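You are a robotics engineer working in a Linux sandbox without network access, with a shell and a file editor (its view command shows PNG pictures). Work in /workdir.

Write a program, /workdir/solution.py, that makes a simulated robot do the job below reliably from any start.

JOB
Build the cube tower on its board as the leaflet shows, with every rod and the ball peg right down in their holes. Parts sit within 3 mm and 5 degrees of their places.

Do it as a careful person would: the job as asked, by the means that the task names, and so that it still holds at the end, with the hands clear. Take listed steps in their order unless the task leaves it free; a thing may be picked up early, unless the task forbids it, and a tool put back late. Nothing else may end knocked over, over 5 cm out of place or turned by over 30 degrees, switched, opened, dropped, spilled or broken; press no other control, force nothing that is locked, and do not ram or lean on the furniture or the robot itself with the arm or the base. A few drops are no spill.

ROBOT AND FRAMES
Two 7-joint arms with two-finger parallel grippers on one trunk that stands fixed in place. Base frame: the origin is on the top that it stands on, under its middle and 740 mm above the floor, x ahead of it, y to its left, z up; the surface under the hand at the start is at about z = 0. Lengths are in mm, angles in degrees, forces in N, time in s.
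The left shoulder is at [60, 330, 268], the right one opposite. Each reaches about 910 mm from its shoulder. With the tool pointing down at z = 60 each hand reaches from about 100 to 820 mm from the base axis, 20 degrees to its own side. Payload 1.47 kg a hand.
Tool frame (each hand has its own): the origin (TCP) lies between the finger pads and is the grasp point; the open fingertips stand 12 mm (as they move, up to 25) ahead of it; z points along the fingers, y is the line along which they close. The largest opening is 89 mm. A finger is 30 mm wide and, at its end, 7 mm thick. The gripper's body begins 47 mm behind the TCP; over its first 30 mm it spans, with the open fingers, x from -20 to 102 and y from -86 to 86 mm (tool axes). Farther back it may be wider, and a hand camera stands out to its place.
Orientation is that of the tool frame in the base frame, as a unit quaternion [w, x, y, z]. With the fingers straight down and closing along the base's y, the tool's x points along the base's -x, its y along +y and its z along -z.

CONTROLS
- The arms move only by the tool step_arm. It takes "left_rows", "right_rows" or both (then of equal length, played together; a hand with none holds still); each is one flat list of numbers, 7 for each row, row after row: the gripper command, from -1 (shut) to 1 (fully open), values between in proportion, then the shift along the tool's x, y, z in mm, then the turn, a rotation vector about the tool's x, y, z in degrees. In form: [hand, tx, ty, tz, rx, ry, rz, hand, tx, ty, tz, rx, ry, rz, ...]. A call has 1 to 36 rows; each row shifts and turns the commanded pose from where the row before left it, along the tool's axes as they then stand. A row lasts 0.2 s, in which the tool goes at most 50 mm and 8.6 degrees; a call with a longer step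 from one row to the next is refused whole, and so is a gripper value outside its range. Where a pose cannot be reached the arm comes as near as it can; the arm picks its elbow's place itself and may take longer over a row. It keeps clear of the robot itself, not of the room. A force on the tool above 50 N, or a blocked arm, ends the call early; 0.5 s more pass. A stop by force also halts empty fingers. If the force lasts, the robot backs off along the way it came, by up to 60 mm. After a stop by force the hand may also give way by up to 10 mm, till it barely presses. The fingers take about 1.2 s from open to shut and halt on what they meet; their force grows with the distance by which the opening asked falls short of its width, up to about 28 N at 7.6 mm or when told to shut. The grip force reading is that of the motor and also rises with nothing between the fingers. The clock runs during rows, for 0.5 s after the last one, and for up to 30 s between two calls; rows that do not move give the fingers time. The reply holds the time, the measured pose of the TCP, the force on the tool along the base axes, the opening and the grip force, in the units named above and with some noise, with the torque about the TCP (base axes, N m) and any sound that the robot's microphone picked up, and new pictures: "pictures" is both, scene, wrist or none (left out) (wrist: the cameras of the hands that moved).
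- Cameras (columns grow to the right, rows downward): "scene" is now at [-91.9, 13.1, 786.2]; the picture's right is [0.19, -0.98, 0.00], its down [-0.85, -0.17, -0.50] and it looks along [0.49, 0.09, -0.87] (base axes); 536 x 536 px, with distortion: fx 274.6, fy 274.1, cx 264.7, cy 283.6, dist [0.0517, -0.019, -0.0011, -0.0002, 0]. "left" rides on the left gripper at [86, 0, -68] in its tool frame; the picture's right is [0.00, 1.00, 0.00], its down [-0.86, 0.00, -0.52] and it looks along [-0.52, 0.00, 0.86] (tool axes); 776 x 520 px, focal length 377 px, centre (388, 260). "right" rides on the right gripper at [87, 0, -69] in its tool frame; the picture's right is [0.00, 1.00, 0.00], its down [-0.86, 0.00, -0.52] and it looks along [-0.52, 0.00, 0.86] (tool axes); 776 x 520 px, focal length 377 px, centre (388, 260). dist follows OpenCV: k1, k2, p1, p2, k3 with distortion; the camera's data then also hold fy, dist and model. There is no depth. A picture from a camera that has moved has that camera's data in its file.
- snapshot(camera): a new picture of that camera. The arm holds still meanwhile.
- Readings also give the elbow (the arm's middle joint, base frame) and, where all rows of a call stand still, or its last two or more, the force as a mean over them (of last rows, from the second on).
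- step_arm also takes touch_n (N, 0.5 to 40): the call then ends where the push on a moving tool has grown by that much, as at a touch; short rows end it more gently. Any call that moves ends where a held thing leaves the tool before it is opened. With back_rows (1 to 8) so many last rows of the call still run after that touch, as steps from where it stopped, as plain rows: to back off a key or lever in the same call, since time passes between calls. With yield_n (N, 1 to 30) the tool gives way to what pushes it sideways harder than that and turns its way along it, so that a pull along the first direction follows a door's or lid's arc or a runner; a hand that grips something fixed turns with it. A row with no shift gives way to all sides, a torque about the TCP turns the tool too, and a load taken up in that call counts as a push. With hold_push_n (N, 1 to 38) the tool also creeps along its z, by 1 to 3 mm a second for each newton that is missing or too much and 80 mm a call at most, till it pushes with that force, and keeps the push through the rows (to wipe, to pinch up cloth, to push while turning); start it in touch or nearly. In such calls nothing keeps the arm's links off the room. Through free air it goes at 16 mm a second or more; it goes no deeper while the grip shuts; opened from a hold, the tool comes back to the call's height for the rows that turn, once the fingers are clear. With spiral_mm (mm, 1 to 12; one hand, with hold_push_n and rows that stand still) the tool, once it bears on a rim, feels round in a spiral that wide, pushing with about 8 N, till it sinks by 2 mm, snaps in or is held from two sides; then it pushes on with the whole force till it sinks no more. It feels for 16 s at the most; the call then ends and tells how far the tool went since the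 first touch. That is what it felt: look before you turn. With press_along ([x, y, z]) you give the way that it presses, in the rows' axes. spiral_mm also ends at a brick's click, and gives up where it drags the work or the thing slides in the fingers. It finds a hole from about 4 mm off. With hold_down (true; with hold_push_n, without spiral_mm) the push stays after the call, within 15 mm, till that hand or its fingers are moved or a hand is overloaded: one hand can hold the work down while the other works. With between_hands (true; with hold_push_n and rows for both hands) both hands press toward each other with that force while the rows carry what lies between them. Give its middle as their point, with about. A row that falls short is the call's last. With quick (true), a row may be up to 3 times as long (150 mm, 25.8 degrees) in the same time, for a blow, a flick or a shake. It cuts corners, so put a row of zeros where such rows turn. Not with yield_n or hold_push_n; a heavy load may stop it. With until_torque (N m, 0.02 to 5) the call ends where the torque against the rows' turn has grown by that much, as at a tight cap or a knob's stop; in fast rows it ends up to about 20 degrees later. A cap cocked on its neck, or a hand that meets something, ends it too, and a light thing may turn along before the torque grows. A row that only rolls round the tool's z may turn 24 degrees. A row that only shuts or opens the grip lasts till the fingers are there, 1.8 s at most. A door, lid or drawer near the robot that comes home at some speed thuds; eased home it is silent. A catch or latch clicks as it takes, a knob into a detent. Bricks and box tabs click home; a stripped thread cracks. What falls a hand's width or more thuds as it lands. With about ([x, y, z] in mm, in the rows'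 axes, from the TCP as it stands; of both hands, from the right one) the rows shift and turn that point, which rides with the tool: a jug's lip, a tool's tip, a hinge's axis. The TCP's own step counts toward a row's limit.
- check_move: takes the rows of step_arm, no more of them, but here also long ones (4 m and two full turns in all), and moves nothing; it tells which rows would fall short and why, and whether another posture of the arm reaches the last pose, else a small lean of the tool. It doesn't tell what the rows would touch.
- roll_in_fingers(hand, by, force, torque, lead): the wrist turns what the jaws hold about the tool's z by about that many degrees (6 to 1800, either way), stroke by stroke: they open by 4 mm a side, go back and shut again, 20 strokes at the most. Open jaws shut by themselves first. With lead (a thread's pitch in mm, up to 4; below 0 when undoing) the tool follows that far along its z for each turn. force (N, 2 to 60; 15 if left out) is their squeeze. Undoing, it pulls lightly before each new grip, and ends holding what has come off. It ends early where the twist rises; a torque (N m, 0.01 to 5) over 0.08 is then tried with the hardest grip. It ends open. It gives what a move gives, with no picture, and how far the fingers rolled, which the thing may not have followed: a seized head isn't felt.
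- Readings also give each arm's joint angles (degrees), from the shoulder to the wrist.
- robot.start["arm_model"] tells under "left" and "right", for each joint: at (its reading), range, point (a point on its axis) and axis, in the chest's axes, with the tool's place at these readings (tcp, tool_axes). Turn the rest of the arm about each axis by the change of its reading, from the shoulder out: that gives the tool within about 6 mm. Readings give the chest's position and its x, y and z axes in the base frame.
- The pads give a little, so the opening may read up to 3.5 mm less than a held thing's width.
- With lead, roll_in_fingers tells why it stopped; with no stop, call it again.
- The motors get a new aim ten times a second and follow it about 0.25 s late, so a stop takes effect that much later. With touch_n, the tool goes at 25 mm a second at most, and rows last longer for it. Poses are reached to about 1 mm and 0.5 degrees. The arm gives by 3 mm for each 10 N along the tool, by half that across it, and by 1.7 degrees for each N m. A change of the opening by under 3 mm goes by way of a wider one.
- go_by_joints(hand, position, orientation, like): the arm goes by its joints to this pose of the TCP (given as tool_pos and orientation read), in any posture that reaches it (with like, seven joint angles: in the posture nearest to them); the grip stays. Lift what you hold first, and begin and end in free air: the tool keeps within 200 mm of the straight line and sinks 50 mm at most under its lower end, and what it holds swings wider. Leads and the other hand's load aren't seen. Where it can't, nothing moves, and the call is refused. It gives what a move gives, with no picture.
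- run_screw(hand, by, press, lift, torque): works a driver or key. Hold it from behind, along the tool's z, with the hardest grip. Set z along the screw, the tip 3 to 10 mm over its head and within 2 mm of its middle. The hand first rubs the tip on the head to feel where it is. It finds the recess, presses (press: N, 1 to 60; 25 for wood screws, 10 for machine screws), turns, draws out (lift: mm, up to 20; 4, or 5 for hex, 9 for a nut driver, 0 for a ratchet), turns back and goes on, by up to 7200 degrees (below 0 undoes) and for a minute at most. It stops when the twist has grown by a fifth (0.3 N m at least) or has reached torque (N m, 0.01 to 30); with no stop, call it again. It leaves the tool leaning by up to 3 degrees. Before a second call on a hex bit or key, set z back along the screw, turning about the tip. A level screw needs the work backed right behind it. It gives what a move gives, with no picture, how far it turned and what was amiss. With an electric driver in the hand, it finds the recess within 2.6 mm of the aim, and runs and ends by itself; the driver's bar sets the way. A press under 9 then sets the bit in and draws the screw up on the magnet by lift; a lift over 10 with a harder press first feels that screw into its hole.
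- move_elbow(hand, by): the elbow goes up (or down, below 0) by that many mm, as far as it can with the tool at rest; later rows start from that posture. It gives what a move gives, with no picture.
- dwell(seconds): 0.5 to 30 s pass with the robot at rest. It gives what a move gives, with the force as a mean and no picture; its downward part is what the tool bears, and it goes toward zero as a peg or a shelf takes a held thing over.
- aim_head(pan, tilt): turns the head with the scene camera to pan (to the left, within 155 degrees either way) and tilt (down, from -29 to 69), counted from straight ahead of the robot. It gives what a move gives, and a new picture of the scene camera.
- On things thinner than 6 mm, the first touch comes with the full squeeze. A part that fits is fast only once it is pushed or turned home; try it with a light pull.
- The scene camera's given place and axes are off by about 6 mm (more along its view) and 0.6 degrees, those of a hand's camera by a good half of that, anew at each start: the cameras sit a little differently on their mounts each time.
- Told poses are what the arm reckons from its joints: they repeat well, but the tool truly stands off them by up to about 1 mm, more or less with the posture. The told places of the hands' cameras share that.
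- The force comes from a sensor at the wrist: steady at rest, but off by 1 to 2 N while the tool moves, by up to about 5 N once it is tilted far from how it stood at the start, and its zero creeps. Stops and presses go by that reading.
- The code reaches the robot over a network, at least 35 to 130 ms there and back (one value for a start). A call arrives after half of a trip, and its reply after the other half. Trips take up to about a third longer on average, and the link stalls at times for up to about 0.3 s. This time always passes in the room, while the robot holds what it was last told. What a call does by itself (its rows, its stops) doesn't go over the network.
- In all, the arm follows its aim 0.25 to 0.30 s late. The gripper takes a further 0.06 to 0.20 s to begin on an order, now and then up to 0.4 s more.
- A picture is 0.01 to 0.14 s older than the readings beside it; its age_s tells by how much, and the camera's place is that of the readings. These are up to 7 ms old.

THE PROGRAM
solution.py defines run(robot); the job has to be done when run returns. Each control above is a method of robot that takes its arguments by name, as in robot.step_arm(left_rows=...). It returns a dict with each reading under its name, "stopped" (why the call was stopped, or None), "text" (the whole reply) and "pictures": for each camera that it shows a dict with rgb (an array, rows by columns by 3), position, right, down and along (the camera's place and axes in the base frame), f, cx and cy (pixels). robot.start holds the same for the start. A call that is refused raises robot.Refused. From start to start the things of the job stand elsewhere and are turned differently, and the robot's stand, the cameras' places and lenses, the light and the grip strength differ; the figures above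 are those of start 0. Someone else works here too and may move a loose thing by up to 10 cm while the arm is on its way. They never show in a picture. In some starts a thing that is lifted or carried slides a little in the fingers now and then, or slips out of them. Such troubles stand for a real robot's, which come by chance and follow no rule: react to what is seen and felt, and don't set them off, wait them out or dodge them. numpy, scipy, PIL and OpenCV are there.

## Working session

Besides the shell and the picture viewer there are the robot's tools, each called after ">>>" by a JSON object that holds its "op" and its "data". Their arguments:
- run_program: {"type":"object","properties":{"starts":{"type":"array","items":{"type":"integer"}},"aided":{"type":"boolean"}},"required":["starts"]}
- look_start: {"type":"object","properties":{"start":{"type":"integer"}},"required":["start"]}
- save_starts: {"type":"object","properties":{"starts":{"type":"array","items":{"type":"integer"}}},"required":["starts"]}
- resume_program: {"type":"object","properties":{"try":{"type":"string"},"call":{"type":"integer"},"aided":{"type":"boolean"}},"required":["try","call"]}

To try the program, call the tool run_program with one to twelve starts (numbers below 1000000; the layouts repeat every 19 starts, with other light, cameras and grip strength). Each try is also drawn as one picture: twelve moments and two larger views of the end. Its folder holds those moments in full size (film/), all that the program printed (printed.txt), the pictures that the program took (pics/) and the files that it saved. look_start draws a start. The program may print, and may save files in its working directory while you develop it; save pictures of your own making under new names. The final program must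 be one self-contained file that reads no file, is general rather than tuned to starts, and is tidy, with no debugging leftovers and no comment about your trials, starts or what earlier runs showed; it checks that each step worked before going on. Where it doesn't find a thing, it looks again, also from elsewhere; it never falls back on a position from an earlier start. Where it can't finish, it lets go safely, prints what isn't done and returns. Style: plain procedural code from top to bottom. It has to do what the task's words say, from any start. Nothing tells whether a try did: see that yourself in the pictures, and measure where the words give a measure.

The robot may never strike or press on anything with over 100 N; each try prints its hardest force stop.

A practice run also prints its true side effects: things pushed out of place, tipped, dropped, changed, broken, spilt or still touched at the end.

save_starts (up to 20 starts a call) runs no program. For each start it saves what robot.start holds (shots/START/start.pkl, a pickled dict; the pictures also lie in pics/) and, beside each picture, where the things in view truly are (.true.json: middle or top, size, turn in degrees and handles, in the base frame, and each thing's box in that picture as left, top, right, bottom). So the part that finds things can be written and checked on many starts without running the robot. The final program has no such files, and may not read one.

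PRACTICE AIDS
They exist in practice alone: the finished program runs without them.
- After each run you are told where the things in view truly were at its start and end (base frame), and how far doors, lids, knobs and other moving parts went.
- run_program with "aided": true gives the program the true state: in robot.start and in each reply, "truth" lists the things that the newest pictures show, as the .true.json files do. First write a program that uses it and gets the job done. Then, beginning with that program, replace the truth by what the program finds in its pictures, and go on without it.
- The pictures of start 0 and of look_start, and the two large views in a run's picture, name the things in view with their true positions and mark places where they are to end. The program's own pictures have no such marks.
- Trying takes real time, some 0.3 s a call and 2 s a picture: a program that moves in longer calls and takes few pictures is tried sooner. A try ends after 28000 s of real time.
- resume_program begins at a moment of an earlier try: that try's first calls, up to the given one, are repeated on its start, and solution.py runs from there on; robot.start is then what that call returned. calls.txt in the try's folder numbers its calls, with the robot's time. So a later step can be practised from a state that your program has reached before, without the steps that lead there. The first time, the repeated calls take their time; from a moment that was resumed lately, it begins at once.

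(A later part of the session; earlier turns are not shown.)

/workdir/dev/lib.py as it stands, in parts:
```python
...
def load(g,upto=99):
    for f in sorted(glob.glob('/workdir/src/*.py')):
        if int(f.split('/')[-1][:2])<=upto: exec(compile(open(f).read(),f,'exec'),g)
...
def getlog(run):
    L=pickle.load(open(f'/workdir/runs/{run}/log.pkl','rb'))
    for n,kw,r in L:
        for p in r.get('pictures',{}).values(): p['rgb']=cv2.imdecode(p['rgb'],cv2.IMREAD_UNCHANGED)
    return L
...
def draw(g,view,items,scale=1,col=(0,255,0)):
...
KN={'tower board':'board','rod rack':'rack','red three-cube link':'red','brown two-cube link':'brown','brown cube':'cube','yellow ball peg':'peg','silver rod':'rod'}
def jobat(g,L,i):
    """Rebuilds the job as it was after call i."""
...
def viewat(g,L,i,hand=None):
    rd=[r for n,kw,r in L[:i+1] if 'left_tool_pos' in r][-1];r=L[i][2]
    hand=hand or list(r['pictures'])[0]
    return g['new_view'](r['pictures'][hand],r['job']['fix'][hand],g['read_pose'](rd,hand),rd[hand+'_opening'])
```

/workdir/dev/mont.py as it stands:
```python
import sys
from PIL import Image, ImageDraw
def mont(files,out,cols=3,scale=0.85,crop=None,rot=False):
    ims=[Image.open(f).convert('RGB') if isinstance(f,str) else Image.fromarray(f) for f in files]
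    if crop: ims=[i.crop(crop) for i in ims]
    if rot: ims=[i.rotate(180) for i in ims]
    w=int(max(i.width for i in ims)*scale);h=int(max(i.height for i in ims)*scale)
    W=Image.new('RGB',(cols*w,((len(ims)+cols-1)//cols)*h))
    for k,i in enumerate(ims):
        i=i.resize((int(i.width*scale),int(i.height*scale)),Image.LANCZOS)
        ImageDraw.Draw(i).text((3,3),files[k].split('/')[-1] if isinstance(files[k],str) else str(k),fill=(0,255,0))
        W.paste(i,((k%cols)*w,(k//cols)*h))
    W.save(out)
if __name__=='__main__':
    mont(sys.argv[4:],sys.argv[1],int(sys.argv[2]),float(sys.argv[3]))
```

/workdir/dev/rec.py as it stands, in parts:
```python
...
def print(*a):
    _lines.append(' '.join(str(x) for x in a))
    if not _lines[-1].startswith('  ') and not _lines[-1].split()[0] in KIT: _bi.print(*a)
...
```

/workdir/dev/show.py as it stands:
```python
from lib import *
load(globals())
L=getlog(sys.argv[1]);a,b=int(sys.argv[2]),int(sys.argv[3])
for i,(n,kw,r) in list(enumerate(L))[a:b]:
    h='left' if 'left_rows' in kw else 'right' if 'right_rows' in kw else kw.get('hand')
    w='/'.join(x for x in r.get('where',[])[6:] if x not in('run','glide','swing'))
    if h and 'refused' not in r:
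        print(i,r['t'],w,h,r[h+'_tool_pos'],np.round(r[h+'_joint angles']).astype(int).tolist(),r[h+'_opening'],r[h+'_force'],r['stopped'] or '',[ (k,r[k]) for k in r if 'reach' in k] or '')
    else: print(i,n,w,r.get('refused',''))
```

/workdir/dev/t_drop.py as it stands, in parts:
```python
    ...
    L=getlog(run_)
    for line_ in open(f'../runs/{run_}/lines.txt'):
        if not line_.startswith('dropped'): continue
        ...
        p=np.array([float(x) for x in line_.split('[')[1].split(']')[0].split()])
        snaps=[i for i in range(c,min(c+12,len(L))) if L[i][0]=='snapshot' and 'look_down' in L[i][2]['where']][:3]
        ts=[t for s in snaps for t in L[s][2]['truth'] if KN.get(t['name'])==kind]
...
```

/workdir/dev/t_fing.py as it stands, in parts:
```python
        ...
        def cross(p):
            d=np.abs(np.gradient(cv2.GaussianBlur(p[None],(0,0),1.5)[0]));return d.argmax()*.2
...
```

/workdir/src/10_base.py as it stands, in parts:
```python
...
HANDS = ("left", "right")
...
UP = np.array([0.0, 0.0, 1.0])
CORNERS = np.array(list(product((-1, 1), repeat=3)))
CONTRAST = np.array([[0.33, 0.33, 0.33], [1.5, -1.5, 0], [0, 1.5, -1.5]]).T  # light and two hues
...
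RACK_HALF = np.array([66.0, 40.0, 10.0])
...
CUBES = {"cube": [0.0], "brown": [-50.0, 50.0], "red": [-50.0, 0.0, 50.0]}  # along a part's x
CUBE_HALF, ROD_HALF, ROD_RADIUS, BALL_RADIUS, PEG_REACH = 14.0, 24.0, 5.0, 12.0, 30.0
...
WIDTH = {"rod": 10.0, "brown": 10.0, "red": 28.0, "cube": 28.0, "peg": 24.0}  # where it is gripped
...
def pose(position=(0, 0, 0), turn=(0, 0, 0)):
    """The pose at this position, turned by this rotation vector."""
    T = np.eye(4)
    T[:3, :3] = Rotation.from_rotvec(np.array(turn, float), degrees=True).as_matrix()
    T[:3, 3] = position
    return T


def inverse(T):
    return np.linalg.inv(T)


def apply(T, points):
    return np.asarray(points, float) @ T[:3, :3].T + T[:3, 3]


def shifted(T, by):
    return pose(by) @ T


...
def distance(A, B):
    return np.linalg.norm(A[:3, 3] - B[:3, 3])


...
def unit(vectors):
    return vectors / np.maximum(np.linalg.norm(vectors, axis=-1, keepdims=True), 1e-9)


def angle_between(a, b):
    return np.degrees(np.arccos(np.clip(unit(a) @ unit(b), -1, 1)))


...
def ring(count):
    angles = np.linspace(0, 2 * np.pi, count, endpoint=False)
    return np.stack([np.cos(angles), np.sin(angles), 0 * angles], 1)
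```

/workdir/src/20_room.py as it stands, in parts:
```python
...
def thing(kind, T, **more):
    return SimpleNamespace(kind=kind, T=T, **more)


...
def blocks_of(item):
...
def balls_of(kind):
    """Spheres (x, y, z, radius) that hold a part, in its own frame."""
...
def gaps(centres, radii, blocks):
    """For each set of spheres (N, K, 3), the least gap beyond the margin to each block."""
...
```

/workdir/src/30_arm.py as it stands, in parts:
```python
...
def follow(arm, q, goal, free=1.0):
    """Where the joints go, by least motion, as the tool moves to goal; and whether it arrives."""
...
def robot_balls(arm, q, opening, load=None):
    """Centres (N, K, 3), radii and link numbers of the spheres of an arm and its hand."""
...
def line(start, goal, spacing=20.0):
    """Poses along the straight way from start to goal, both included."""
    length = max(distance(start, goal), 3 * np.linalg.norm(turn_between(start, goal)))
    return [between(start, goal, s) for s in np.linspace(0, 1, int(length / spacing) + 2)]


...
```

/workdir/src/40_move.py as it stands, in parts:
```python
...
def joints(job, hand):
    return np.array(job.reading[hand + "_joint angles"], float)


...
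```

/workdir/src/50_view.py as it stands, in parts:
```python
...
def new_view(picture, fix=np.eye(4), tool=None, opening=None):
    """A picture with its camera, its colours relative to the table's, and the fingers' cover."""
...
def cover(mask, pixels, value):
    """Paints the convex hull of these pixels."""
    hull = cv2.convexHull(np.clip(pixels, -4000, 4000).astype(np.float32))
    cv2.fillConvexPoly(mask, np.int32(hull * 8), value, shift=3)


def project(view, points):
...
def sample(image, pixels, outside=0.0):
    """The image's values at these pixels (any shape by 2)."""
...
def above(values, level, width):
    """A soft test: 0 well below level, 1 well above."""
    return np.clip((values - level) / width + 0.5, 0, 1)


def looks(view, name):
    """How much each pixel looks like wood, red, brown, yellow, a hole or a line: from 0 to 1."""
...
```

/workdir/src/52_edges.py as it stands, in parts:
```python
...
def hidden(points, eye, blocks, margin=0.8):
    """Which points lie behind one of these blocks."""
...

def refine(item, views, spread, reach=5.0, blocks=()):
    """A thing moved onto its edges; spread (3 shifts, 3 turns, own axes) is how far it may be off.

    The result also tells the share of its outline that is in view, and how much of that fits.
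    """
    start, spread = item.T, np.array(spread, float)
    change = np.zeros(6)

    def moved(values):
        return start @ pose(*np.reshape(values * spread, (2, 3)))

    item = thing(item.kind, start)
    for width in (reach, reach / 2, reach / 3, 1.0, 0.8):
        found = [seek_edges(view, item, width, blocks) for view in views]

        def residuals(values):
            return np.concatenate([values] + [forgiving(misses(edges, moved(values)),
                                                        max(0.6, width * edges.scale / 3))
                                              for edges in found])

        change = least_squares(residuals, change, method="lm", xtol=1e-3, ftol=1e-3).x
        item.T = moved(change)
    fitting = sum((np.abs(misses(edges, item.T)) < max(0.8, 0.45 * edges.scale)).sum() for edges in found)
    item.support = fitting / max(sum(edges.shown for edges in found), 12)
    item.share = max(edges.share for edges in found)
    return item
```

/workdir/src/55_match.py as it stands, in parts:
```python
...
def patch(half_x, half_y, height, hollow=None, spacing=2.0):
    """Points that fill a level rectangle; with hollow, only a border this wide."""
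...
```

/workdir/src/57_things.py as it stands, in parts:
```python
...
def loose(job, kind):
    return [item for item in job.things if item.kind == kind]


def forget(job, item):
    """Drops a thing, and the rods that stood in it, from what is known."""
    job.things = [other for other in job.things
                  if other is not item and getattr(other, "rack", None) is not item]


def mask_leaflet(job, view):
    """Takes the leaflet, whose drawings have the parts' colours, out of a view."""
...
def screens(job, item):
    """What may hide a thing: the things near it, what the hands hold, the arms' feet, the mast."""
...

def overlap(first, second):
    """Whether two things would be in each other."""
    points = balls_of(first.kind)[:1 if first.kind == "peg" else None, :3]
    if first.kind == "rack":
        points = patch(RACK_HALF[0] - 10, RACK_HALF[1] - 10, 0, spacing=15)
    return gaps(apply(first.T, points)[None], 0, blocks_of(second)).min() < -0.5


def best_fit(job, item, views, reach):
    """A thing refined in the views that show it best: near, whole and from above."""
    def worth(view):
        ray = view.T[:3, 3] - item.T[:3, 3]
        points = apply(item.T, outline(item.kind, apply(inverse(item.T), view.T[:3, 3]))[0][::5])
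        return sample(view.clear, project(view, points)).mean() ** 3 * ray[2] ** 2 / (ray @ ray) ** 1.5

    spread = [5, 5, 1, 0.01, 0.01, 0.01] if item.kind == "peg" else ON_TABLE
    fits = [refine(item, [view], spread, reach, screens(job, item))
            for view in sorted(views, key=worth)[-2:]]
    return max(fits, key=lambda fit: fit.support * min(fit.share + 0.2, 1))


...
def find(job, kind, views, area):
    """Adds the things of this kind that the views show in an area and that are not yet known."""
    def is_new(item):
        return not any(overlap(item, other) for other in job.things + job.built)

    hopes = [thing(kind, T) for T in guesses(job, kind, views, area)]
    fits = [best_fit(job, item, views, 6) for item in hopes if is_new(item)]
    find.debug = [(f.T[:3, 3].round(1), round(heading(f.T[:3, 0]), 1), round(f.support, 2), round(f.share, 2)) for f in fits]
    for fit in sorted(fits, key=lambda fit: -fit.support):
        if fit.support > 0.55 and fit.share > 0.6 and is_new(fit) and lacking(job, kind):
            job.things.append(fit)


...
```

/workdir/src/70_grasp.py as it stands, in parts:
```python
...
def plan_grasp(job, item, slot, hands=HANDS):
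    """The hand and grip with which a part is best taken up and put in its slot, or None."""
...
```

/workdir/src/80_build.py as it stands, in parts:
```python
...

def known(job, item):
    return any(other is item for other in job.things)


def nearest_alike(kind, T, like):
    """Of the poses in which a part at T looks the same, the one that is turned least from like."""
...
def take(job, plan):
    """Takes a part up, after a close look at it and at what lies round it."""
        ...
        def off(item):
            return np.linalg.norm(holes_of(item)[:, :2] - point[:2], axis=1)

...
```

View /workdir/v/a.png

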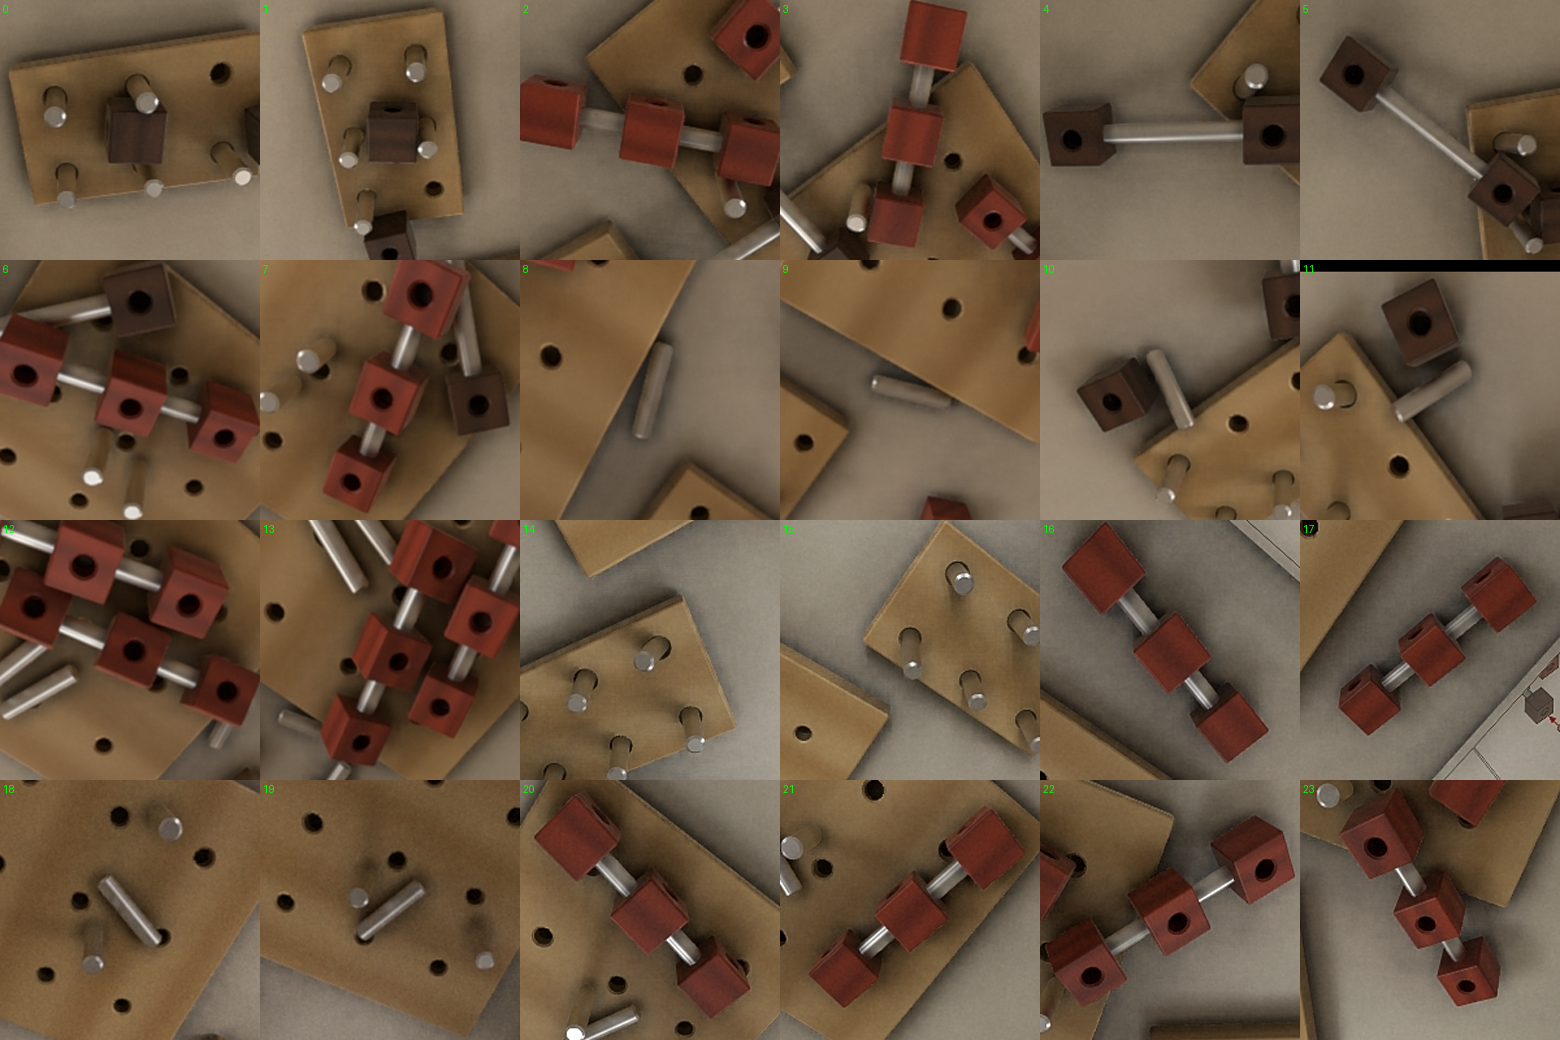

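```bash
cd /workdir/dev; ls ../runs/003_start2 ../runs/004_start2; grep -n -i -E "slip|left the|leaves|thud|sound" ../runs/00[234]_start*/printed.txt | head; python3 - <<'E'
from lib import *
load(globals())
for run_ in ('003_start2','004_start2'):
    try: L=getlog(run_)
    except Exception as e: print(e);continue
    for i,(n,kw,r) in enumerate(L):
        if r.get('stopped') and 'as was asked' not in r['stopped'] or 'thud' in r.get('text',''):
            print(run_,i,n,r['t'],r['stopped'],[l for l in r['text'].split('\n') if 'sound' in l or 'thud' in l])
for run_ in ('009_start41','009_start44','009_start47'):
    L=getlog(run_)
    for i,(n,kw,r) in enumerate(L):
        if 'refused' in r or any('reach' in k for k in r): print(run_,i,n,r.get('refused'),[(k,r[k]) for k in r if 'reach' in k],r.get('where',[])[-4:])
    for i,(n,kw,r) in enumerate(L):
        if 'thud' in r.get('text',''): print([l for l in r['text'].split('\n') if 'thud' in l]);break
E
python3 show.py 009_start47 186 204
```

```text
../runs/003_start2:
calls.txt
film
film.png
log.pkl
pics
printed.txt
solution.py

../runs/004_start2:
calls.txt
film
film.png
log.pkl
pics
printed.txt
solution.py
../runs/004_start2/printed.txt:133:6done left t 180.1 p [333.1 -28.  123.8] err [ -1.9   2.  -54.2] [ 0.44  0.11 -0.03] F [0.0, 0.1, 2.1] None [-0.05, 0.0, 0.02] open 25.6 0.1 J [ 32   5  21 130  -3  46 -96] stopped in row 3 (left hand): the held thing left the tool; the commanded pose is now the measured one None 2.4
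../runs/004_start2/printed.txt:286:lift right t 391.3 p [ 446.  -282.2  200.3] err [  0.   -1.2 -29.7] [ 0.17 -0.38  0.07] F [-0.7, 0.6, -0.8] None [-0.06, -0.08, 0.02] open 0.0 20.5 J [ 68 -26 -56 135 -24  62  92] stopped in row 6 (right hand): the held thing left the tool; the commanded pose is now the measured one None 1.9
not enough values to unpack (expected 3, got 2)
not enough values to unpack (expected 3, got 2)
['heard: thud']
['heard: thud']
009_start47 196 step_arm None [('left hand out of reach, approached as far as the arm can', 'row 14 (row 14: the arm would meet the other arm; short by 18.0 mm and 0.0 degrees)')] ['run', 'take', 'travel', 'glide']
009_start47 198 step_arm None [('left hand out of reach, approached as far as the arm can', 'row 1 (row 1: the arm would meet the other arm; short by 20.0 mm and 0.0 degrees)')] ['<module>', 'run', 'run', 'glide']
009_start47 226 step_arm None [('left hand out of reach, approached as far as the arm can', 'row 14 (row 14: the arm would meet the other arm; short by 18.0 mm and 0.0 degrees)')] ['run', 'take', 'travel', 'glide']
009_start47 228 step_arm None [('left hand out of reach, approached as far as the arm can', 'row 1 (row 1: the arm would meet the other arm; short by 20.0 mm and 0.0 degrees)')] ['<module>', 'run', 'run', 'glide']
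['heard: thud']
186 snapshot look/hand_view 
187 311.5 look/go_to_any/travel right [339.6, -109.1, 219.1] [35, -21, 0, 139, 6, 62, -97] 88.7 [0.0, 0.0, -0.2]  
188 snapshot look/hand_view 
189 316.2 look/go_to_any/travel right [333.3, -100.2, 218.9] [39, -21, 4, 139, -5, 62, 96] 88.7 [0.1, 0.3, 0.1]  
190 snapshot look/hand_view 
191 319.9 park/go_to_any/travel right [350.1, -510.0, 340.4] [-32, -27, 0, 124, 0, 82, -32] 88.7 [-0.1, 0.2, -0.1]  
192 321.9 set_grip left [350.3, 348.3, 340.2] [-3, -37, -1, 131, 0, 86, -4] 44.5 [0.1, -0.1, 0.1]  
193 323.9 travel left [350.0, 348.4, 394.5] [-3, -34, -1, 120, 0, 94, -4] 44.5 [0.4, 0.2, 0.1]  
194 326.1 travel left [278.1, 120.9, 228.4] [-24, 11, 73, 114, -7, 104, 3] 44.5 [0.3, 0.6, 0.0]  
195 328.3 travel left [115.3, 21.5, 430.4] [-45, 49, 149, 118, -23, 94, -4] 44.5 [0.4, 0.0, 0.0]  
196 331.7 travel left [115.2, -119.0, 147.5] [-16, 22, 98, 137, -27, 38, -10] 44.5 [0.3, 0.0, 0.0]  [('left hand out of reach, approached as far as the arm can', 'row 14 (row 14: the arm would meet the other arm; short by 18.0 mm and 0.0 degrees)')]
197 333.0  left [115.6, -118.9, 147.7] [-16, 22, 98, 137, -27, 38, -10] 60.5 [0.4, -0.1, -0.1]  
198 333.8  left [115.6, -118.9, 147.7] [-16, 22, 98, 137, -27, 38, -10] 60.5 [0.5, -0.2, -0.3]  [('left hand out of reach, approached as far as the arm can', 'row 1 (row 1: the arm would meet the other arm; short by 20.0 mm and 0.0 degrees)')]
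199 335.9 set_grip left [115.6, -118.9, 147.7] [-16, 22, 98, 137, -27, 38, -10] 26.5 [0.3, 0.1, -0.2]  
200 338.4 travel left [134.9, -98.9, 203.2] [-58, 16, 137, 137, -7, 45, -27] 26.5 [0.4, 0.0, -0.3]  
201 340.7 travel left [254.1, 55.2, 101.4] [0, 10, 58, 132, -12, 68, 2] 26.5 [0.2, -0.2, 0.2]  
202 342.6 travel left [354.2, 128.9, 238.0] [34, -22, 0, 137, 0, 65, -2] 26.5 [0.4, -0.2, -0.1]  
203 344.6 travel left [353.8, 128.6, 111.8] [33, -11, 1, 150, 0, 41, -2] 26.5 [0.2, -0.1, -0.1]  
```

```bash
cd /workdir/dev; cat > t_47.py <<'E'
from lib import *
load(globals());G=globals()
L=getlog('009_start47')
for i in (196,):
    job=jobat(globals(),L,i);a=job.arm['left']
    c,r,n=robot_balls(a,joints(job,'left')[None],44.)
    c2,r2,n2=robot_balls(job.arm['right'],joints(job,'right')[None],88.)
    D=np.linalg.norm(c[0][:,None]-c2[0],axis=-1)-r[:,None]-r2
    for k in np.argsort(D.ravel())[:4]:
        p,q=np.unravel_index(k,D.shape);print(i,D[p,q].round(1),'link',n[p],c[0][p].round(),apply(inverse(a.aim),c[0][p]).round(),r[p],'other',n2[q],c2[0][q].round(),r2[q])
    print(a.aim.round(2))
job=jobat(G,L,195);a=job.arm['left']
rows=np.reshape(L[196][1]['left_rows'],(-1,7));T=a.aim;q=joints(job,'left')[None]
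for r_ in rows:
    T=T@pose(r_[1:4],r_[4:]);q=follow(a,q,T)[0];print(T[:3,3].round(),q.round())
job=jobat(G,L,190);red=min(loose(job,'red'),key=lambda t:t.T[0,3]);slot=[s for s in job.slots if s.kind=='red'][0]
for h in HANDS:
    p=plan_grasp(job,red,slot,[h]);print(h,p and (p.cost,p.lean,p.take.posture.round()))
E
python3 t_47.py
```

```text
196 22.7 link 7 [  99. -191.  226.] [ 88. -11. -62.] 17.0 other 2 [  97. -271.  268.] 50.0
196 26.7 link 7 [ 104. -179.  252.] [ 80. -11. -90.] 17.0 other 2 [  97. -271.  268.] 50.0
196 31.3 link 7 [  79. -184.  226.] [ 88.  11. -62.] 17.0 other 2 [  97. -271.  268.] 50.0
196 35.0 link 7 [  84. -171.  252.] [ 80.  11. -90.] 17.0 other 2 [  97. -271.  268.] 50.0
[[-3.400e-01 -9.400e-01 -8.000e-02  1.152e+02]
 [-9.200e-01  3.500e-01 -1.900e-01 -1.190e+02]
 [ 2.100e-01  0.000e+00 -9.800e-01  1.475e+02]
 [ 0.000e+00  0.000e+00  0.000e+00  1.000e+00]]
[115.  11. 409.] [[-45.  49. 147. 121. -24.  90.  -4.]]
[115.   0. 388.] [[-44.  49. 145. 124. -25.  86.  -4.]]
[115. -11. 367.] [[-44.  48. 143. 127. -26.  83.  -4.]]
[115. -21. 345.] [[-43.  47. 141. 129. -27.  79.  -4.]]
[115. -32. 324.] [[-43.  46. 138. 131. -28.  75.  -4.]]
[115. -43. 303.] [[-42.  45. 135. 133. -29.  71.  -4.]]
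[115. -54. 282.] [[-41.  42. 132. 134. -30.  67.  -4.]]
[115. -64. 260.] [[-39.  40. 128. 136. -31.  62.  -5.]]
[115. -75. 239.] [[-37.  37. 125. 137. -31.  58.  -5.]]
[115. -86. 218.] [[-34.  34. 120. 137. -31.  53.  -6.]]
[115. -97. 197.] [[-31.  31. 115. 137. -30.  49.  -7.]]
[ 115. -107.  175.] [[-26.  27. 109. 137. -29.  44.  -8.]]
[ 115. -118.  154.] [[-18.  23. 100. 137. -27.  39. -10.]]
[ 115. -129.  133.] [[ -8.  20.  89. 136. -25.  35. -12.]]
[ 115. -139.  112.] [[  5.  20.  76. 135. -26.  32. -11.]]
[ 115. -150.   90.] [[ 15.  23.  66. 133. -31.  29.  -8.]]
[ 115. -150.   90.] [[ 15.  23.  66. 133. -31.  29.  -8.]]
left (np.float64(5.848387488530242), 0, array([ 38.,  21.,  47., 123., -22.,  44., -11.]))
right (np.float64(16.72796584119272), 24, array([ 72., -21.,  -0., 161.,   1.,  64.,   2.]))
```

```bash
cd /workdir/dev; cat > mk_fallen.py <<'E'
# collects, for each drop, the three views and the truth of everything that is not at home
from lib import *
load(globals());G=globals()
out=[]
for run_ in sys.argv[1:]:
    L=getlog(run_)
    for line_ in open(f'../runs/{run_}/lines.txt'):
        if not line_.startswith('dropped'): continue
        kind=line_.split()[1];c=int(line_.split()[-1])
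        p=np.array([float(x) for x in line_.split('[')[1].split(']')[0].split()])
        snaps=[i for i in range(c,min(c+14,len(L))) if L[i][0]=='snapshot' and 'look_down' in L[i][2]['where'] and 'survey' not in L[i][2]['where']][:3]
        if not snaps: continue
        tr=[]
        for s in snaps:
            for t in L[s][2]['truth']:
                if not any(t['name']==o['name'] and np.linalg.norm(np.subtract(t['centre'],o['centre']))<3 for o in tr): tr.append(t)
        job=jobat(G,L,snaps[0])
        for a in job.arm.values(): a.load=None
        out.append(dict(run=run_,call=c,kind=kind,point=p,job=job,truth=tr,views=[viewat(G,L,s) for s in snaps]))
        for v in out[-1]['views']: v.rgb=None;v.clear=None
pickle.dump(out,open('fallen.pkl','wb'));print(len(out))
E
python3 mk_fallen.py 009_start38 009_start41 009_start44 009_start47; cat > t_v.py <<'E'
from lib import *
load(globals());G=globals()
D=pickle.load(open('fallen.pkl','rb'))
ims=[d['views'][k].raw['rgb'] for d in D if (d['run'],d['call']) in (('009_start47',64),('009_start41',163),('009_start44',208)) for k in (0,1)]
mont(ims,'../v/a.png',2,1)
E
python3 t_v.py
```

```text
46
```

View /workdir/v/a.png

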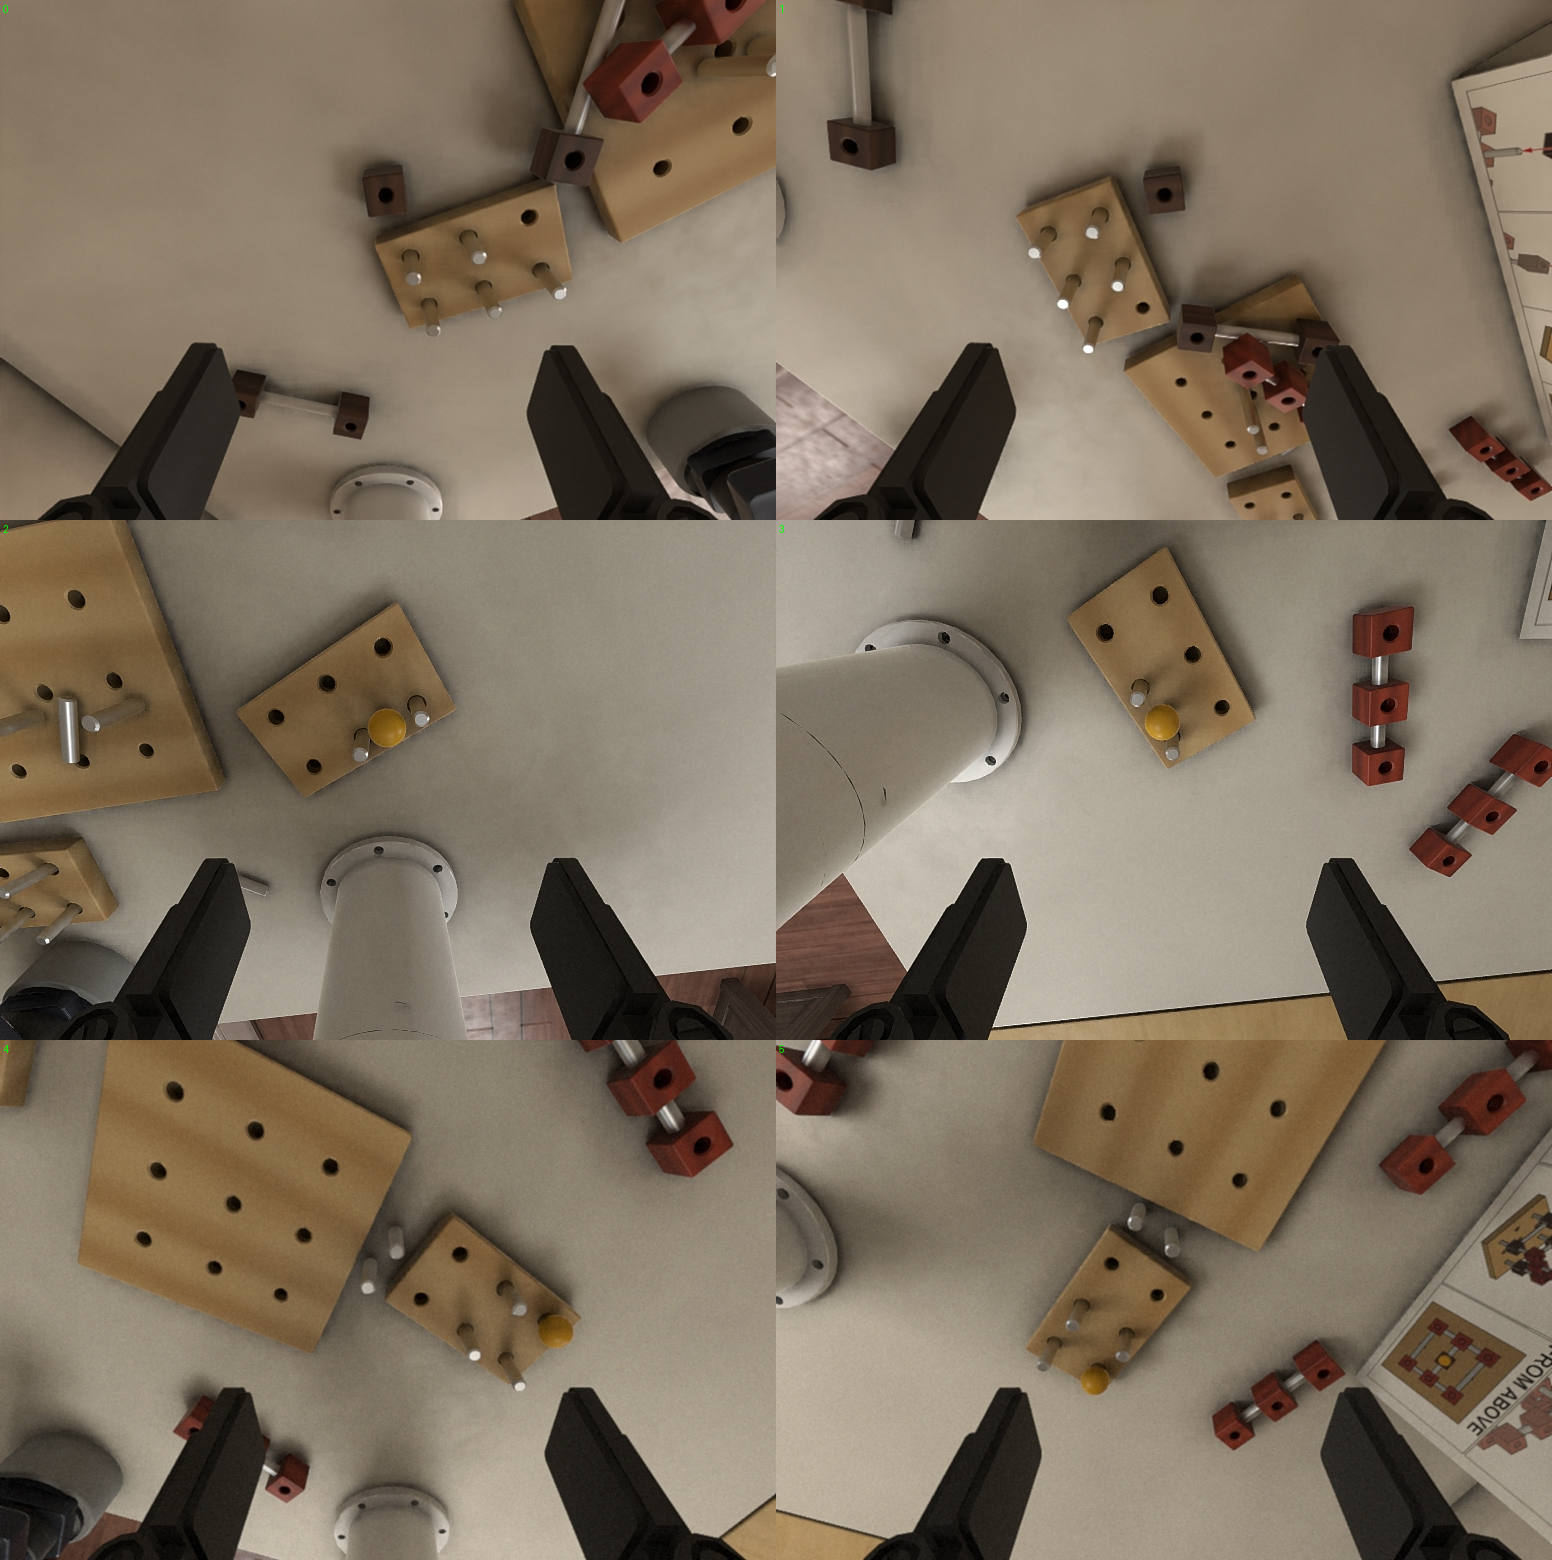

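```bash
cd /workdir; python3 - <<'E'
p='src/52_edges.py';s=open(p).read()
s=s.replace('''def refine(item, views, spread, reach=5.0, blocks=()):
    """A thing moved onto its edges; spread (3 shifts, 3 turns, own axes) is how far it may be off.

    The result also tells the share of its outline that is in view, and how much of that fits.
    """
    start, spread = item.T, np.array(spread, float)
    change = np.zeros(6)

    def moved(values):
        return start @ pose(*np.reshape(values * spread, (2, 3)))
''','''def refine(item, views, spread, reach=5.0, blocks=(), axes=np.eye(4)):
    """A thing moved onto its edges; spread (3 shifts, 3 turns, along axes) is how far it may be off.

    The result also tells the share of its outline that is in view, and how much of that fits.
    """
    frame = shifted(axes, item.T[:3, 3] - axes[:3, 3])
    start, spread, change = inverse(frame) @ item.T, np.array(spread, float), np.zeros(6)

    def moved(values):
        return frame @ pose(*np.reshape(values * spread, (2, 3))) @ start
''').replace("    item = thing(item.kind, start)\n","    item = thing(item.kind, item.T)\n")
open(p,'w').write(s)
E
cat > src/58_fallen.py <<'E'
# ---------------------------------------------------------------- finding a part that has fallen

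ANY_WAY = [4, 4, 4, 6, 6, 6]  # how far a rough guess of a fallen part may be off


def bar_middles(view, radius):
    """How much each pixel lies midway between two straight edges, at this distance from both."""
    colours = np.float32(cv2.GaussianBlur(view.rgb, (0, 0), 0.7) @ CONTRAST)
    slopes = [cv2.Sobel(colours, -1, *order, scale=1 / 8) for order in ((1, 0), (0, 1))]
    size, best = view.clear.shape[::-1], 0
    for x, y, _ in ring(24)[:12]:
        stroke = np.zeros((15, 15), np.float32)
        cv2.line(stroke, np.int32(np.round([7 + 7 * y, 7 - 7 * x])), np.int32(np.round([7 - 7 * y, 7 + 7 * x])), 1)
        slope = cv2.filter2D(slopes[0] * float(x) + slopes[1] * float(y), -1, stroke / stroke.sum())
        edge = cv2.dilate(above(np.linalg.norm(slope, axis=2), 0.018, 0.02), np.ones((2, 2)))
        sides = [cv2.warpAffine(edge, np.array([[1, 0, r * x], [0, 1, r * y]]), size) for r in (radius, -radius)]
        best = np.maximum(best, np.minimum(*sides))
    return best


def votes(job, kind, views, grid):
    """How much the views show, at each point of a grid, a piece of such a part that is not known."""
    total, count = 0, 0.6
    for view in views:
        scale = view.focal[0] / ((grid[..., 0, :].mean((0, 1)) - view.T[:3, 3]) @ view.T[:3, 2] - 15)
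        if kind == "rod":
            likeness = bar_middles(view, ROD_RADIUS * scale)
        else:
            likeness = cv2.GaussianBlur(looks(view, "yellow" if kind == "peg" else kind), (0, 0), 8 * scale)
        unknown = view.clear.copy()
        for item in job.things + job.built:
            for T, half, rounding, _ in blocks_of(item) if item.kind in WIDTH else ():
                cover(unknown, project(view, apply(T, CORNERS * (half + rounding + 1))), 0)
        pixels = project(view, grid)
        trust = sample(unknown, pixels)
        total, count = total + trust * sample(likeness, pixels), count + trust
    return total / count


def lying(middle, axis, along):
    """The pose with this middle whose axis number along (x or z) points so, and whose y is level."""
    level = unit(np.cross(UP, axis) + (0, 1e-6, 0))
    T = pose(middle)
    T[:3, :3] = np.transpose([axis, level, np.cross(axis, level)] if along == 0
                             else [np.cross(level, axis), level, axis])
    return T


def rough_poses(job, kind, views, point, reach):
    """Poses near point, in any attitude, at which the views may show such a part; best first."""
    step = np.array([2.0, 2.0, 3.0]) * (1 if kind == "rod" else 1.5)
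    corner = np.array([point[0] - reach, point[1] - reach, 5 if kind == "rod" else 13])
    top = max([40] + [item.T[2, 3] for item in job.built if distance(item.T, pose(point)) < reach + 150]) + 45
    size = ((2 * reach, 2 * reach, top) / step).astype(int)
    grid = corner + np.moveaxis(np.indices(size), 0, -1) * step
    volume = np.pad(votes(job, kind, views, grid) - 0.0004 * grid[..., 2], 1)
    marks = np.linspace(-18, 18, 7) if kind == "rod" else np.array(CUBES.get(kind, [0.0]))
    first = 0 if kind == "rod" else marks[0]
    axes = np.vstack([UP] + [ring(36 if kind == "rod" else 90) * np.cos(tilt) + UP * np.sin(tilt)
                             for tilt in np.radians(np.arange(-40, 41, 10))])[:None if len(marks) > 1 else 1]
    anchors = np.column_stack(np.unravel_index(np.argsort(-volume, axis=None)[:3000], volume.shape))
    scores = np.zeros((len(anchors), len(axes)))
    for mark in marks - first:
        cells = np.clip(anchors[:, None] + np.round(mark * axes / step).astype(int), 0, size + 1)
        scores += volume[tuple(np.moveaxis(cells, -1, 0))] / len(marks)
    scores += 0.02 * (np.abs(axes[:, 2]) % 1 < 0.01)
    axes, scores = axes[scores.argmax(1)], scores.max(1)
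    middles = corner + (anchors - 1) * step - first * axes
    poses = []
    while scores.max() > 0.25 and len(poses) < (10 if kind == "rod" else 4):
        k = scores.argmax()
        poses.append(lying(middles[k], axes[k], 0 if len(marks) in (2, 3) else 2))
        scores[np.linalg.norm(middles - middles[k], axis=1) < 12] = 0
    return poses


def attitudes(kind, T):
    """The ways in which a part may be turned that a rough pose leaves open."""
    if kind == "peg":
        return [T] + [lying(T[:3, 3], unit(axis + 0.25 * UP), 2) for axis in ring(18)]
    turn = {"rod": (), "cube": UP}.get(kind, (1, 0, 0))
    return [T @ pose(turn=np.multiply(turn, angle)) for angle in (0, 22, -22, 45)] if len(turn) else [T]


def turn_to_holes(job, item, views):
    """Turns a link's or cube's pose by a quarter if that puts its holes on the faces that have them."""
    def darkness(T):
        values = []
        for view, x, side in product(views, CUBES[item.kind], (-1, 1)):
            mouth = np.array([x, 0, side * CUBE_HALF])
            points = apply(T, mouth + np.vstack([2.5 * ring(12), 10 * ring(12)]))
            eye, pixels = view.T[:3, 3], project(view, points)
            facing = unit(eye - points[0]) @ T[:3, 2] * side
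            blocks = screens(job, item) + blocks_of(thing(item.kind, T))
            if facing > 0.4 and sample(view.clear, pixels).min() > 0.99 \
                    and not hidden(points[:12] + 2 * side * T[:3, 2], eye, blocks).any():
                inner, outer = np.log(np.median(sample(view.rgb, pixels)[:, 0].reshape(2, 12), 1))
                values.append(facing * np.clip(outer - inner - 0.3, -0.3, 0.3))
        return sum(values)

    turns = [(0, 0, 0), (90, 0, 0), (0, 90, 0)][:3 if item.kind == "cube" else 2]
    item.T = max((item.T @ pose(turn=turn) for turn in turns), key=darkness)


def fit_freely(job, item, views):
    """A part in any attitude fitted to several views; its support is that of the two best."""
    blocks = screens(job, item)
    fit = refine(item, views, ANY_WAY, 5, blocks)
    if item.kind in CUBES:
        turn_to_holes(job, fit, views)
    singles = [refine(fit, [view], [0.6] * 6, 2, blocks) for view in views]
    fit.support = np.mean(sorted([0] + [one.support * min(1, one.share + 0.4) for one in singles])[-2:])
    return fit


def find_fallen(job, kind, views, point, reach=170.0):
    """Adds a part of this kind that several views show near point, however it lies."""
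    fits = [fit_freely(job, thing(kind, T), views)
            for rough in rough_poses(job, kind, views, point, reach) for T in attitudes(kind, rough)]
    fits = [fit for fit in fits if is_new(job, fit)]
    find_fallen.debug = fits
    best = max(fits, key=lambda fit: fit.support, default=None)
    if best is not None and best.support > 0.55:
        job.things.append(best)
E
python3 - <<'E'
p='/workdir/src/57_things.py';s=open(p).read()
s=s.replace('''    def is_new(item):
        return not any(overlap(item, other) for other in job.things + job.built)

''','').replace('is_new(item)]','is_new(job, item)]').replace('is_new(fit)','is_new(job, fit)')
a=s.index('def overlap');b=s.index('def best_fit')
s=s[:a]+'''def is_new(job, item):
    """Whether a thing would be clear of the table and of all known things, but for their holes."""
    if item.kind == "rack":
        points = patch(RACK_HALF[0] - 10, RACK_HALF[1] - 10, 0, spacing=15)
    else:
        points = balls_of(item.kind)[:1 if item.kind == "peg" else None, :3]
    points = apply(item.T, points)
    if item.kind == "rod" and abs(item.T[2, 2]) > 0.9:
        points = points[points[:, 2] > item.T[2, 3] - 6]
    blocks = [one for other in job.things + job.built for one in blocks_of(other)
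              if not (item.kind in CUBES and other.kind == "rod" and known(job.built, other))]
    return points[:, 2].min() > 1 and gaps(points[None], 0, blocks).min() > -2.5


'''+s[b:]
s=s.replace('''def forget(job, item):''','''def known(items, item):
    return any(other is item for other in items)


def forget(job, item):''')
open(p,'w').write(s)
p='/workdir/src/80_build.py';s=open(p).read()
s=s.replace('''def known(job, item):
    return any(other is item for other in job.things)


''','').replace('known(job, item)','known(job.things, item)')
open(p,'w').write(s)
E
cd dev; cat > t_fall.py <<'E'
from lib import *
import time,copy
load(globals());G=globals()
D=pickle.load(open('fallen.pkl','rb'))
sel=[int(a) for a in sys.argv[1:]] or range(len(D));crops=[];found={}
for k,d in enumerate(D):
    if k not in sel: continue
    job=d['job'];kind=d['kind']
    views=[mask_leaflet(job,new_view(v.raw,inverse(v.told)@v.T,v.tool,v.opening)) for v in d['views']]
    t=time.time();n=len(job.things);find_fallen(job,kind,views,d['point']);t=time.time()-t
    fits=sorted(find_fallen.debug,key=lambda f:-f.support);txt='';shown=[]
    for f in fits:
        if any(distance(f.T,o.T)<8 for o in shown): continue
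        shown.append(f)
        if len(shown)>3: break
        c=apply(f.T,(0,0,-9*(kind=='peg')));ts=[t_ for t_ in d['truth'] if KN.get(t_['name'])==kind and np.linalg.norm(t_['centre']-c)<8]
        txt+=' | %.2f %s t%d %s'%(f.support,c.round().astype(int).tolist(),angle_between(f.T[:3,2],UP),'OK %.1f t%d'%(np.linalg.norm(ts[0]['centre']-c),ts[0]['tilt']) if ts else '??')
    print(k,kind,'%.0fs'%t,txt)
    im=draw(G,views[0],fits[:1]);u=np.clip(project(views[0],fits[0].T[:3,3] if fits else d['point']*(1,1,0)).astype(int),(110,110),(665,409));crops.append(im[u[1]-110:u[1]+110,u[0]-110:u[0]+110])
mont(crops,'../v/a.png',8,0.9)
E
python3 t_fall.py
```

```text
0 rod 3s  | 0.52 [275, -101, 6] t89 ?? | 0.52 [293, -100, 11] t93 ?? | 0.50 [265, -99, 14] t95 ??
1 rod 3s  | 0.71 [271, -102, 4] t90 ?? | 0.56 [261, -100, 10] t100 ?? | 0.53 [335, 19, 24] t1 ??
2 rod 3s  | 0.65 [323, 164, 14] t81 ?? | 0.49 [330, 85, 56] t4 ?? | 0.44 [331, 87, 64] t2 ??
3 brown 2s  | 0.81 [292, 112, 34] t0 OK 1.0 t0 | 0.43 [294, 111, 46] t1 ??
4 red 3s  | 0.88 [398, -13, 33] t0 OK 1.3 t0 | 0.44 [396, -13, 51] t100 ??
5 cube 1s  | 0.72 [311, 236, 34] t90 OK 1.1 t90 | 0.43 [313, 237, 58] t86 ?? | 0.42 [311, 236, 43] t89 ??
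6 peg 4s  | 0.96 [356, -101, 10] t76 ?? | 0.42 [363, -100, 33] t79 ??
7 red 3s  | 0.93 [378, 101, 33] t89 OK 1.1 t90 | 0.89 [397, -13, 33] t0 OK 1.5 t0 | 0.40 [398, -13, 47] t74 ??
8 brown 2s  | 0.72 [252, 295, 25] t11 OK 2.0 t12 | 0.27 [289, 202, 31] t89 ?? | 0.24 [304, 190, 32] t91 ??
9 red 3s  | 0.84 [439, -149, 14] t0 OK 0.9 t0 | 0.62 [407, -62, 33] t0 ?? | 0.29 [407, -63, 44] t66 ??
10 rod 3s  | 0.66 [320, 56, 14] t79 ?? | 0.34 [335, -80, 26] t1 ?? | 0.33 [331, -68, 66] t0 ??
11 rod 3s  | 0.71 [300, -237, 35] t0 OK 2.7 t0 | 0.63 [300, -237, 45] t6 ?? | 0.53 [312, -306, 14] t123 ??
12 rod 3s  | 0.65 [325, 9, 10] t93 ?? | 0.64 [257, 67, 34] t1 OK 2.2 t0 | 0.58 [274, 9, 9] t94 ??
13 brown 2s  | 0.77 [371, -6, 34] t1 OK 0.2 t0 | 0.37 [372, -5, 46] t104 ??
14 rod 3s  | 0.69 [267, -213, 6] t102 ?? | 0.57 [385, -32, 38] t6 ?? | 0.51 [378, -11, 35] t88 ??
15 red 3s  | 0.83 [370, -61, 44] t13 OK 0.5 t12 | 0.48 [370, -61, 36] t67 OK 8.0 t12 | 0.32 [372, -62, 57] t65 ??
16 rod 3s  | 0.91 [343, -183, 5] t90 OK 0.6 t90 | 0.42 [384, -128, 24] t5 ?? | 0.40 [382, -110, 44] t6 ??
17 cube 1s  | 0.88 [369, 134, 13] t0 ?? | 0.81 [332, 25, 33] t1 ?? | 0.38 [328, 22, 15] t91 ??
18 rod 3s  | 0.85 [349, 112, 15] t117 OK 0.4 t119 | 0.52 [353, -16, 61] t6 ?? | 0.51 [362, -35, 32] t3 ??
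19 peg 4s  | 0.86 [373, -212, 10] t78 ?? | 0.40 [379, -219, 22] t1 ??
20 red 3s  | 0.84 [422, -296, 14] t0 OK 0.5 t0 | 0.45 [424, -306, 14] t89 ?? | 0.44 [419, -287, 14] t89 ??
21 rod 3s  | 0.67 [259, 67, 22] t5 ?? | 0.66 [257, 67, 34] t0 OK 1.8 t0 | 0.59 [343, 114, 19] t117 OK 6.8 t119
22 red 3s  | 0.86 [371, -60, 44] t14 OK 0.7 t14 | 0.84 [346, -105, 38] t22 OK 0.6 t22 | 0.37 [368, -63, 61] t105 ??
23 rod 2s  | 0.65 [103, -366, 8] t81 ?? | 0.53 [121, -345, 19] t87 ?? | 0.51 [114, -354, 13] t90 ??
24 rod 3s  | 0.60 [241, -40, 16] t82 ?? | 0.58 [228, -40, 19] t89 ?? | 0.57 [261, -38, 12] t87 ??
25 rod 3s  | 0.71 [205, -271, 11] t90 ?? | 0.55 [228, -260, 11] t86 ?? | 0.41 [271, -118, 65] t1 ??
26 brown 2s  | 0.80 [485, 174, 14] t0 OK 0.6 t0 | 0.54 [487, 173, 31] t109 ?? | 0.50 [479, 167, 18] t88 ??
27 rod 2s  | 0.78 [103, -197, 4] t87 OK 7.2 t90 | 0.52 [106, -364, 10] t89 ?? | 0.51 [87, -374, 6] t95 ??
28 red 3s  | 0.92 [432, -98, 13] t89 OK 1.4 t90 | 0.48 [433, -98, 30] t85 ?? | 0.46 [430, -107, 13] t90 ??
29 rod 3s  | 0.54 [209, -268, 15] t88 ?? | 0.47 [166, -67, 10] t113 ?? | 0.46 [286, -180, 25] t3 ??
30 cube 1s  | 0.94 [333, 110, 13] t89 ?? | 0.88 [448, 139, 13] t0 ?? | 0.47 [443, 139, 19] t4 ??
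31 rod 3s  | 0.56 [251, -132, 21] t89 ?? | 0.51 [287, -130, 26] t3 ?? | 0.41 [286, -180, 22] t1 ??
32 peg 5s  | 1.00 [233, -354, 35] t3 ?? | 0.44 [234, -369, 58] t75 ??
33 red 2s  | 0.86 [336, -116, 34] t89 OK 0.4 t90 | 0.38 [334, -114, 53] t77 ??
34 rod 2s  | 0.89 [258, -137, 26] t90 OK 2.1 t90 | 0.55 [97, -201, 4] t95 OK 1.7 t90 | 0.51 [103, -195, 8] t88 ??
35 red 3s  | 0.94 [333, -232, 30] t22 OK 1.2 t22 | 0.85 [336, -115, 34] t89 OK 1.1 t90
36 rod 3s  | 0.88 [330, -183, 25] t0 OK 1.5 t0 | 0.61 [370, -213, 13] t90 ?? | 0.56 [330, -184, 43] t1 ??
37 rod 2s  | 0.88 [360, -189, 26] t0 OK 1.7 t0 | 0.85 [329, -183, 24] t0 OK 0.5 t0 | 0.56 [329, -183, 38] t1 ??
38 rod 2s  | 0.47 [330, -183, 46] t2 ?? | 0.36 [334, -80, 23] t10 ?? | 0.34 [334, -31, 25] t6 ??
39 rod 2s  | 0.62 [337, -64, 27] t1 ?? | 0.56 [336, -64, 56] t1 ?? | 0.43 [359, -17, 56] t5 ??
40 red 3s  | 0.85 [403, -56, 34] t0 OK 0.7 t0 | 0.36 [404, -57, 50] t78 ??
41 rod 2s  | 0.87 [329, -183, 25] t0 OK 1.5 t0 | 0.63 [398, -76, 30] t2 ?? | 0.61 [390, -105, 59] t1 ??
42 cube 1s  | 0.90 [368, 80, 35] t2 ?? | 0.50 [370, 80, 66] t91 ?? | 0.37 [372, 77, 47] t89 ??
43 rod 2s  | 0.65 [396, -81, 28] t5 ?? | 0.60 [390, -104, 43] t2 ?? | 0.51 [370, -236, 24] t8 ??
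44 peg 5s  | 0.79 [336, -103, 40] t4 ?? | 0.64 [333, -105, 30] t0 ?? | 0.62 [328, -110, 17] t75 ??
45 rod 2s  | 0.60 [355, 128, 41] t4 ?? | 0.60 [315, 8, 2] t91 ?? | 0.56 [329, 8, 2] t90 ??
```

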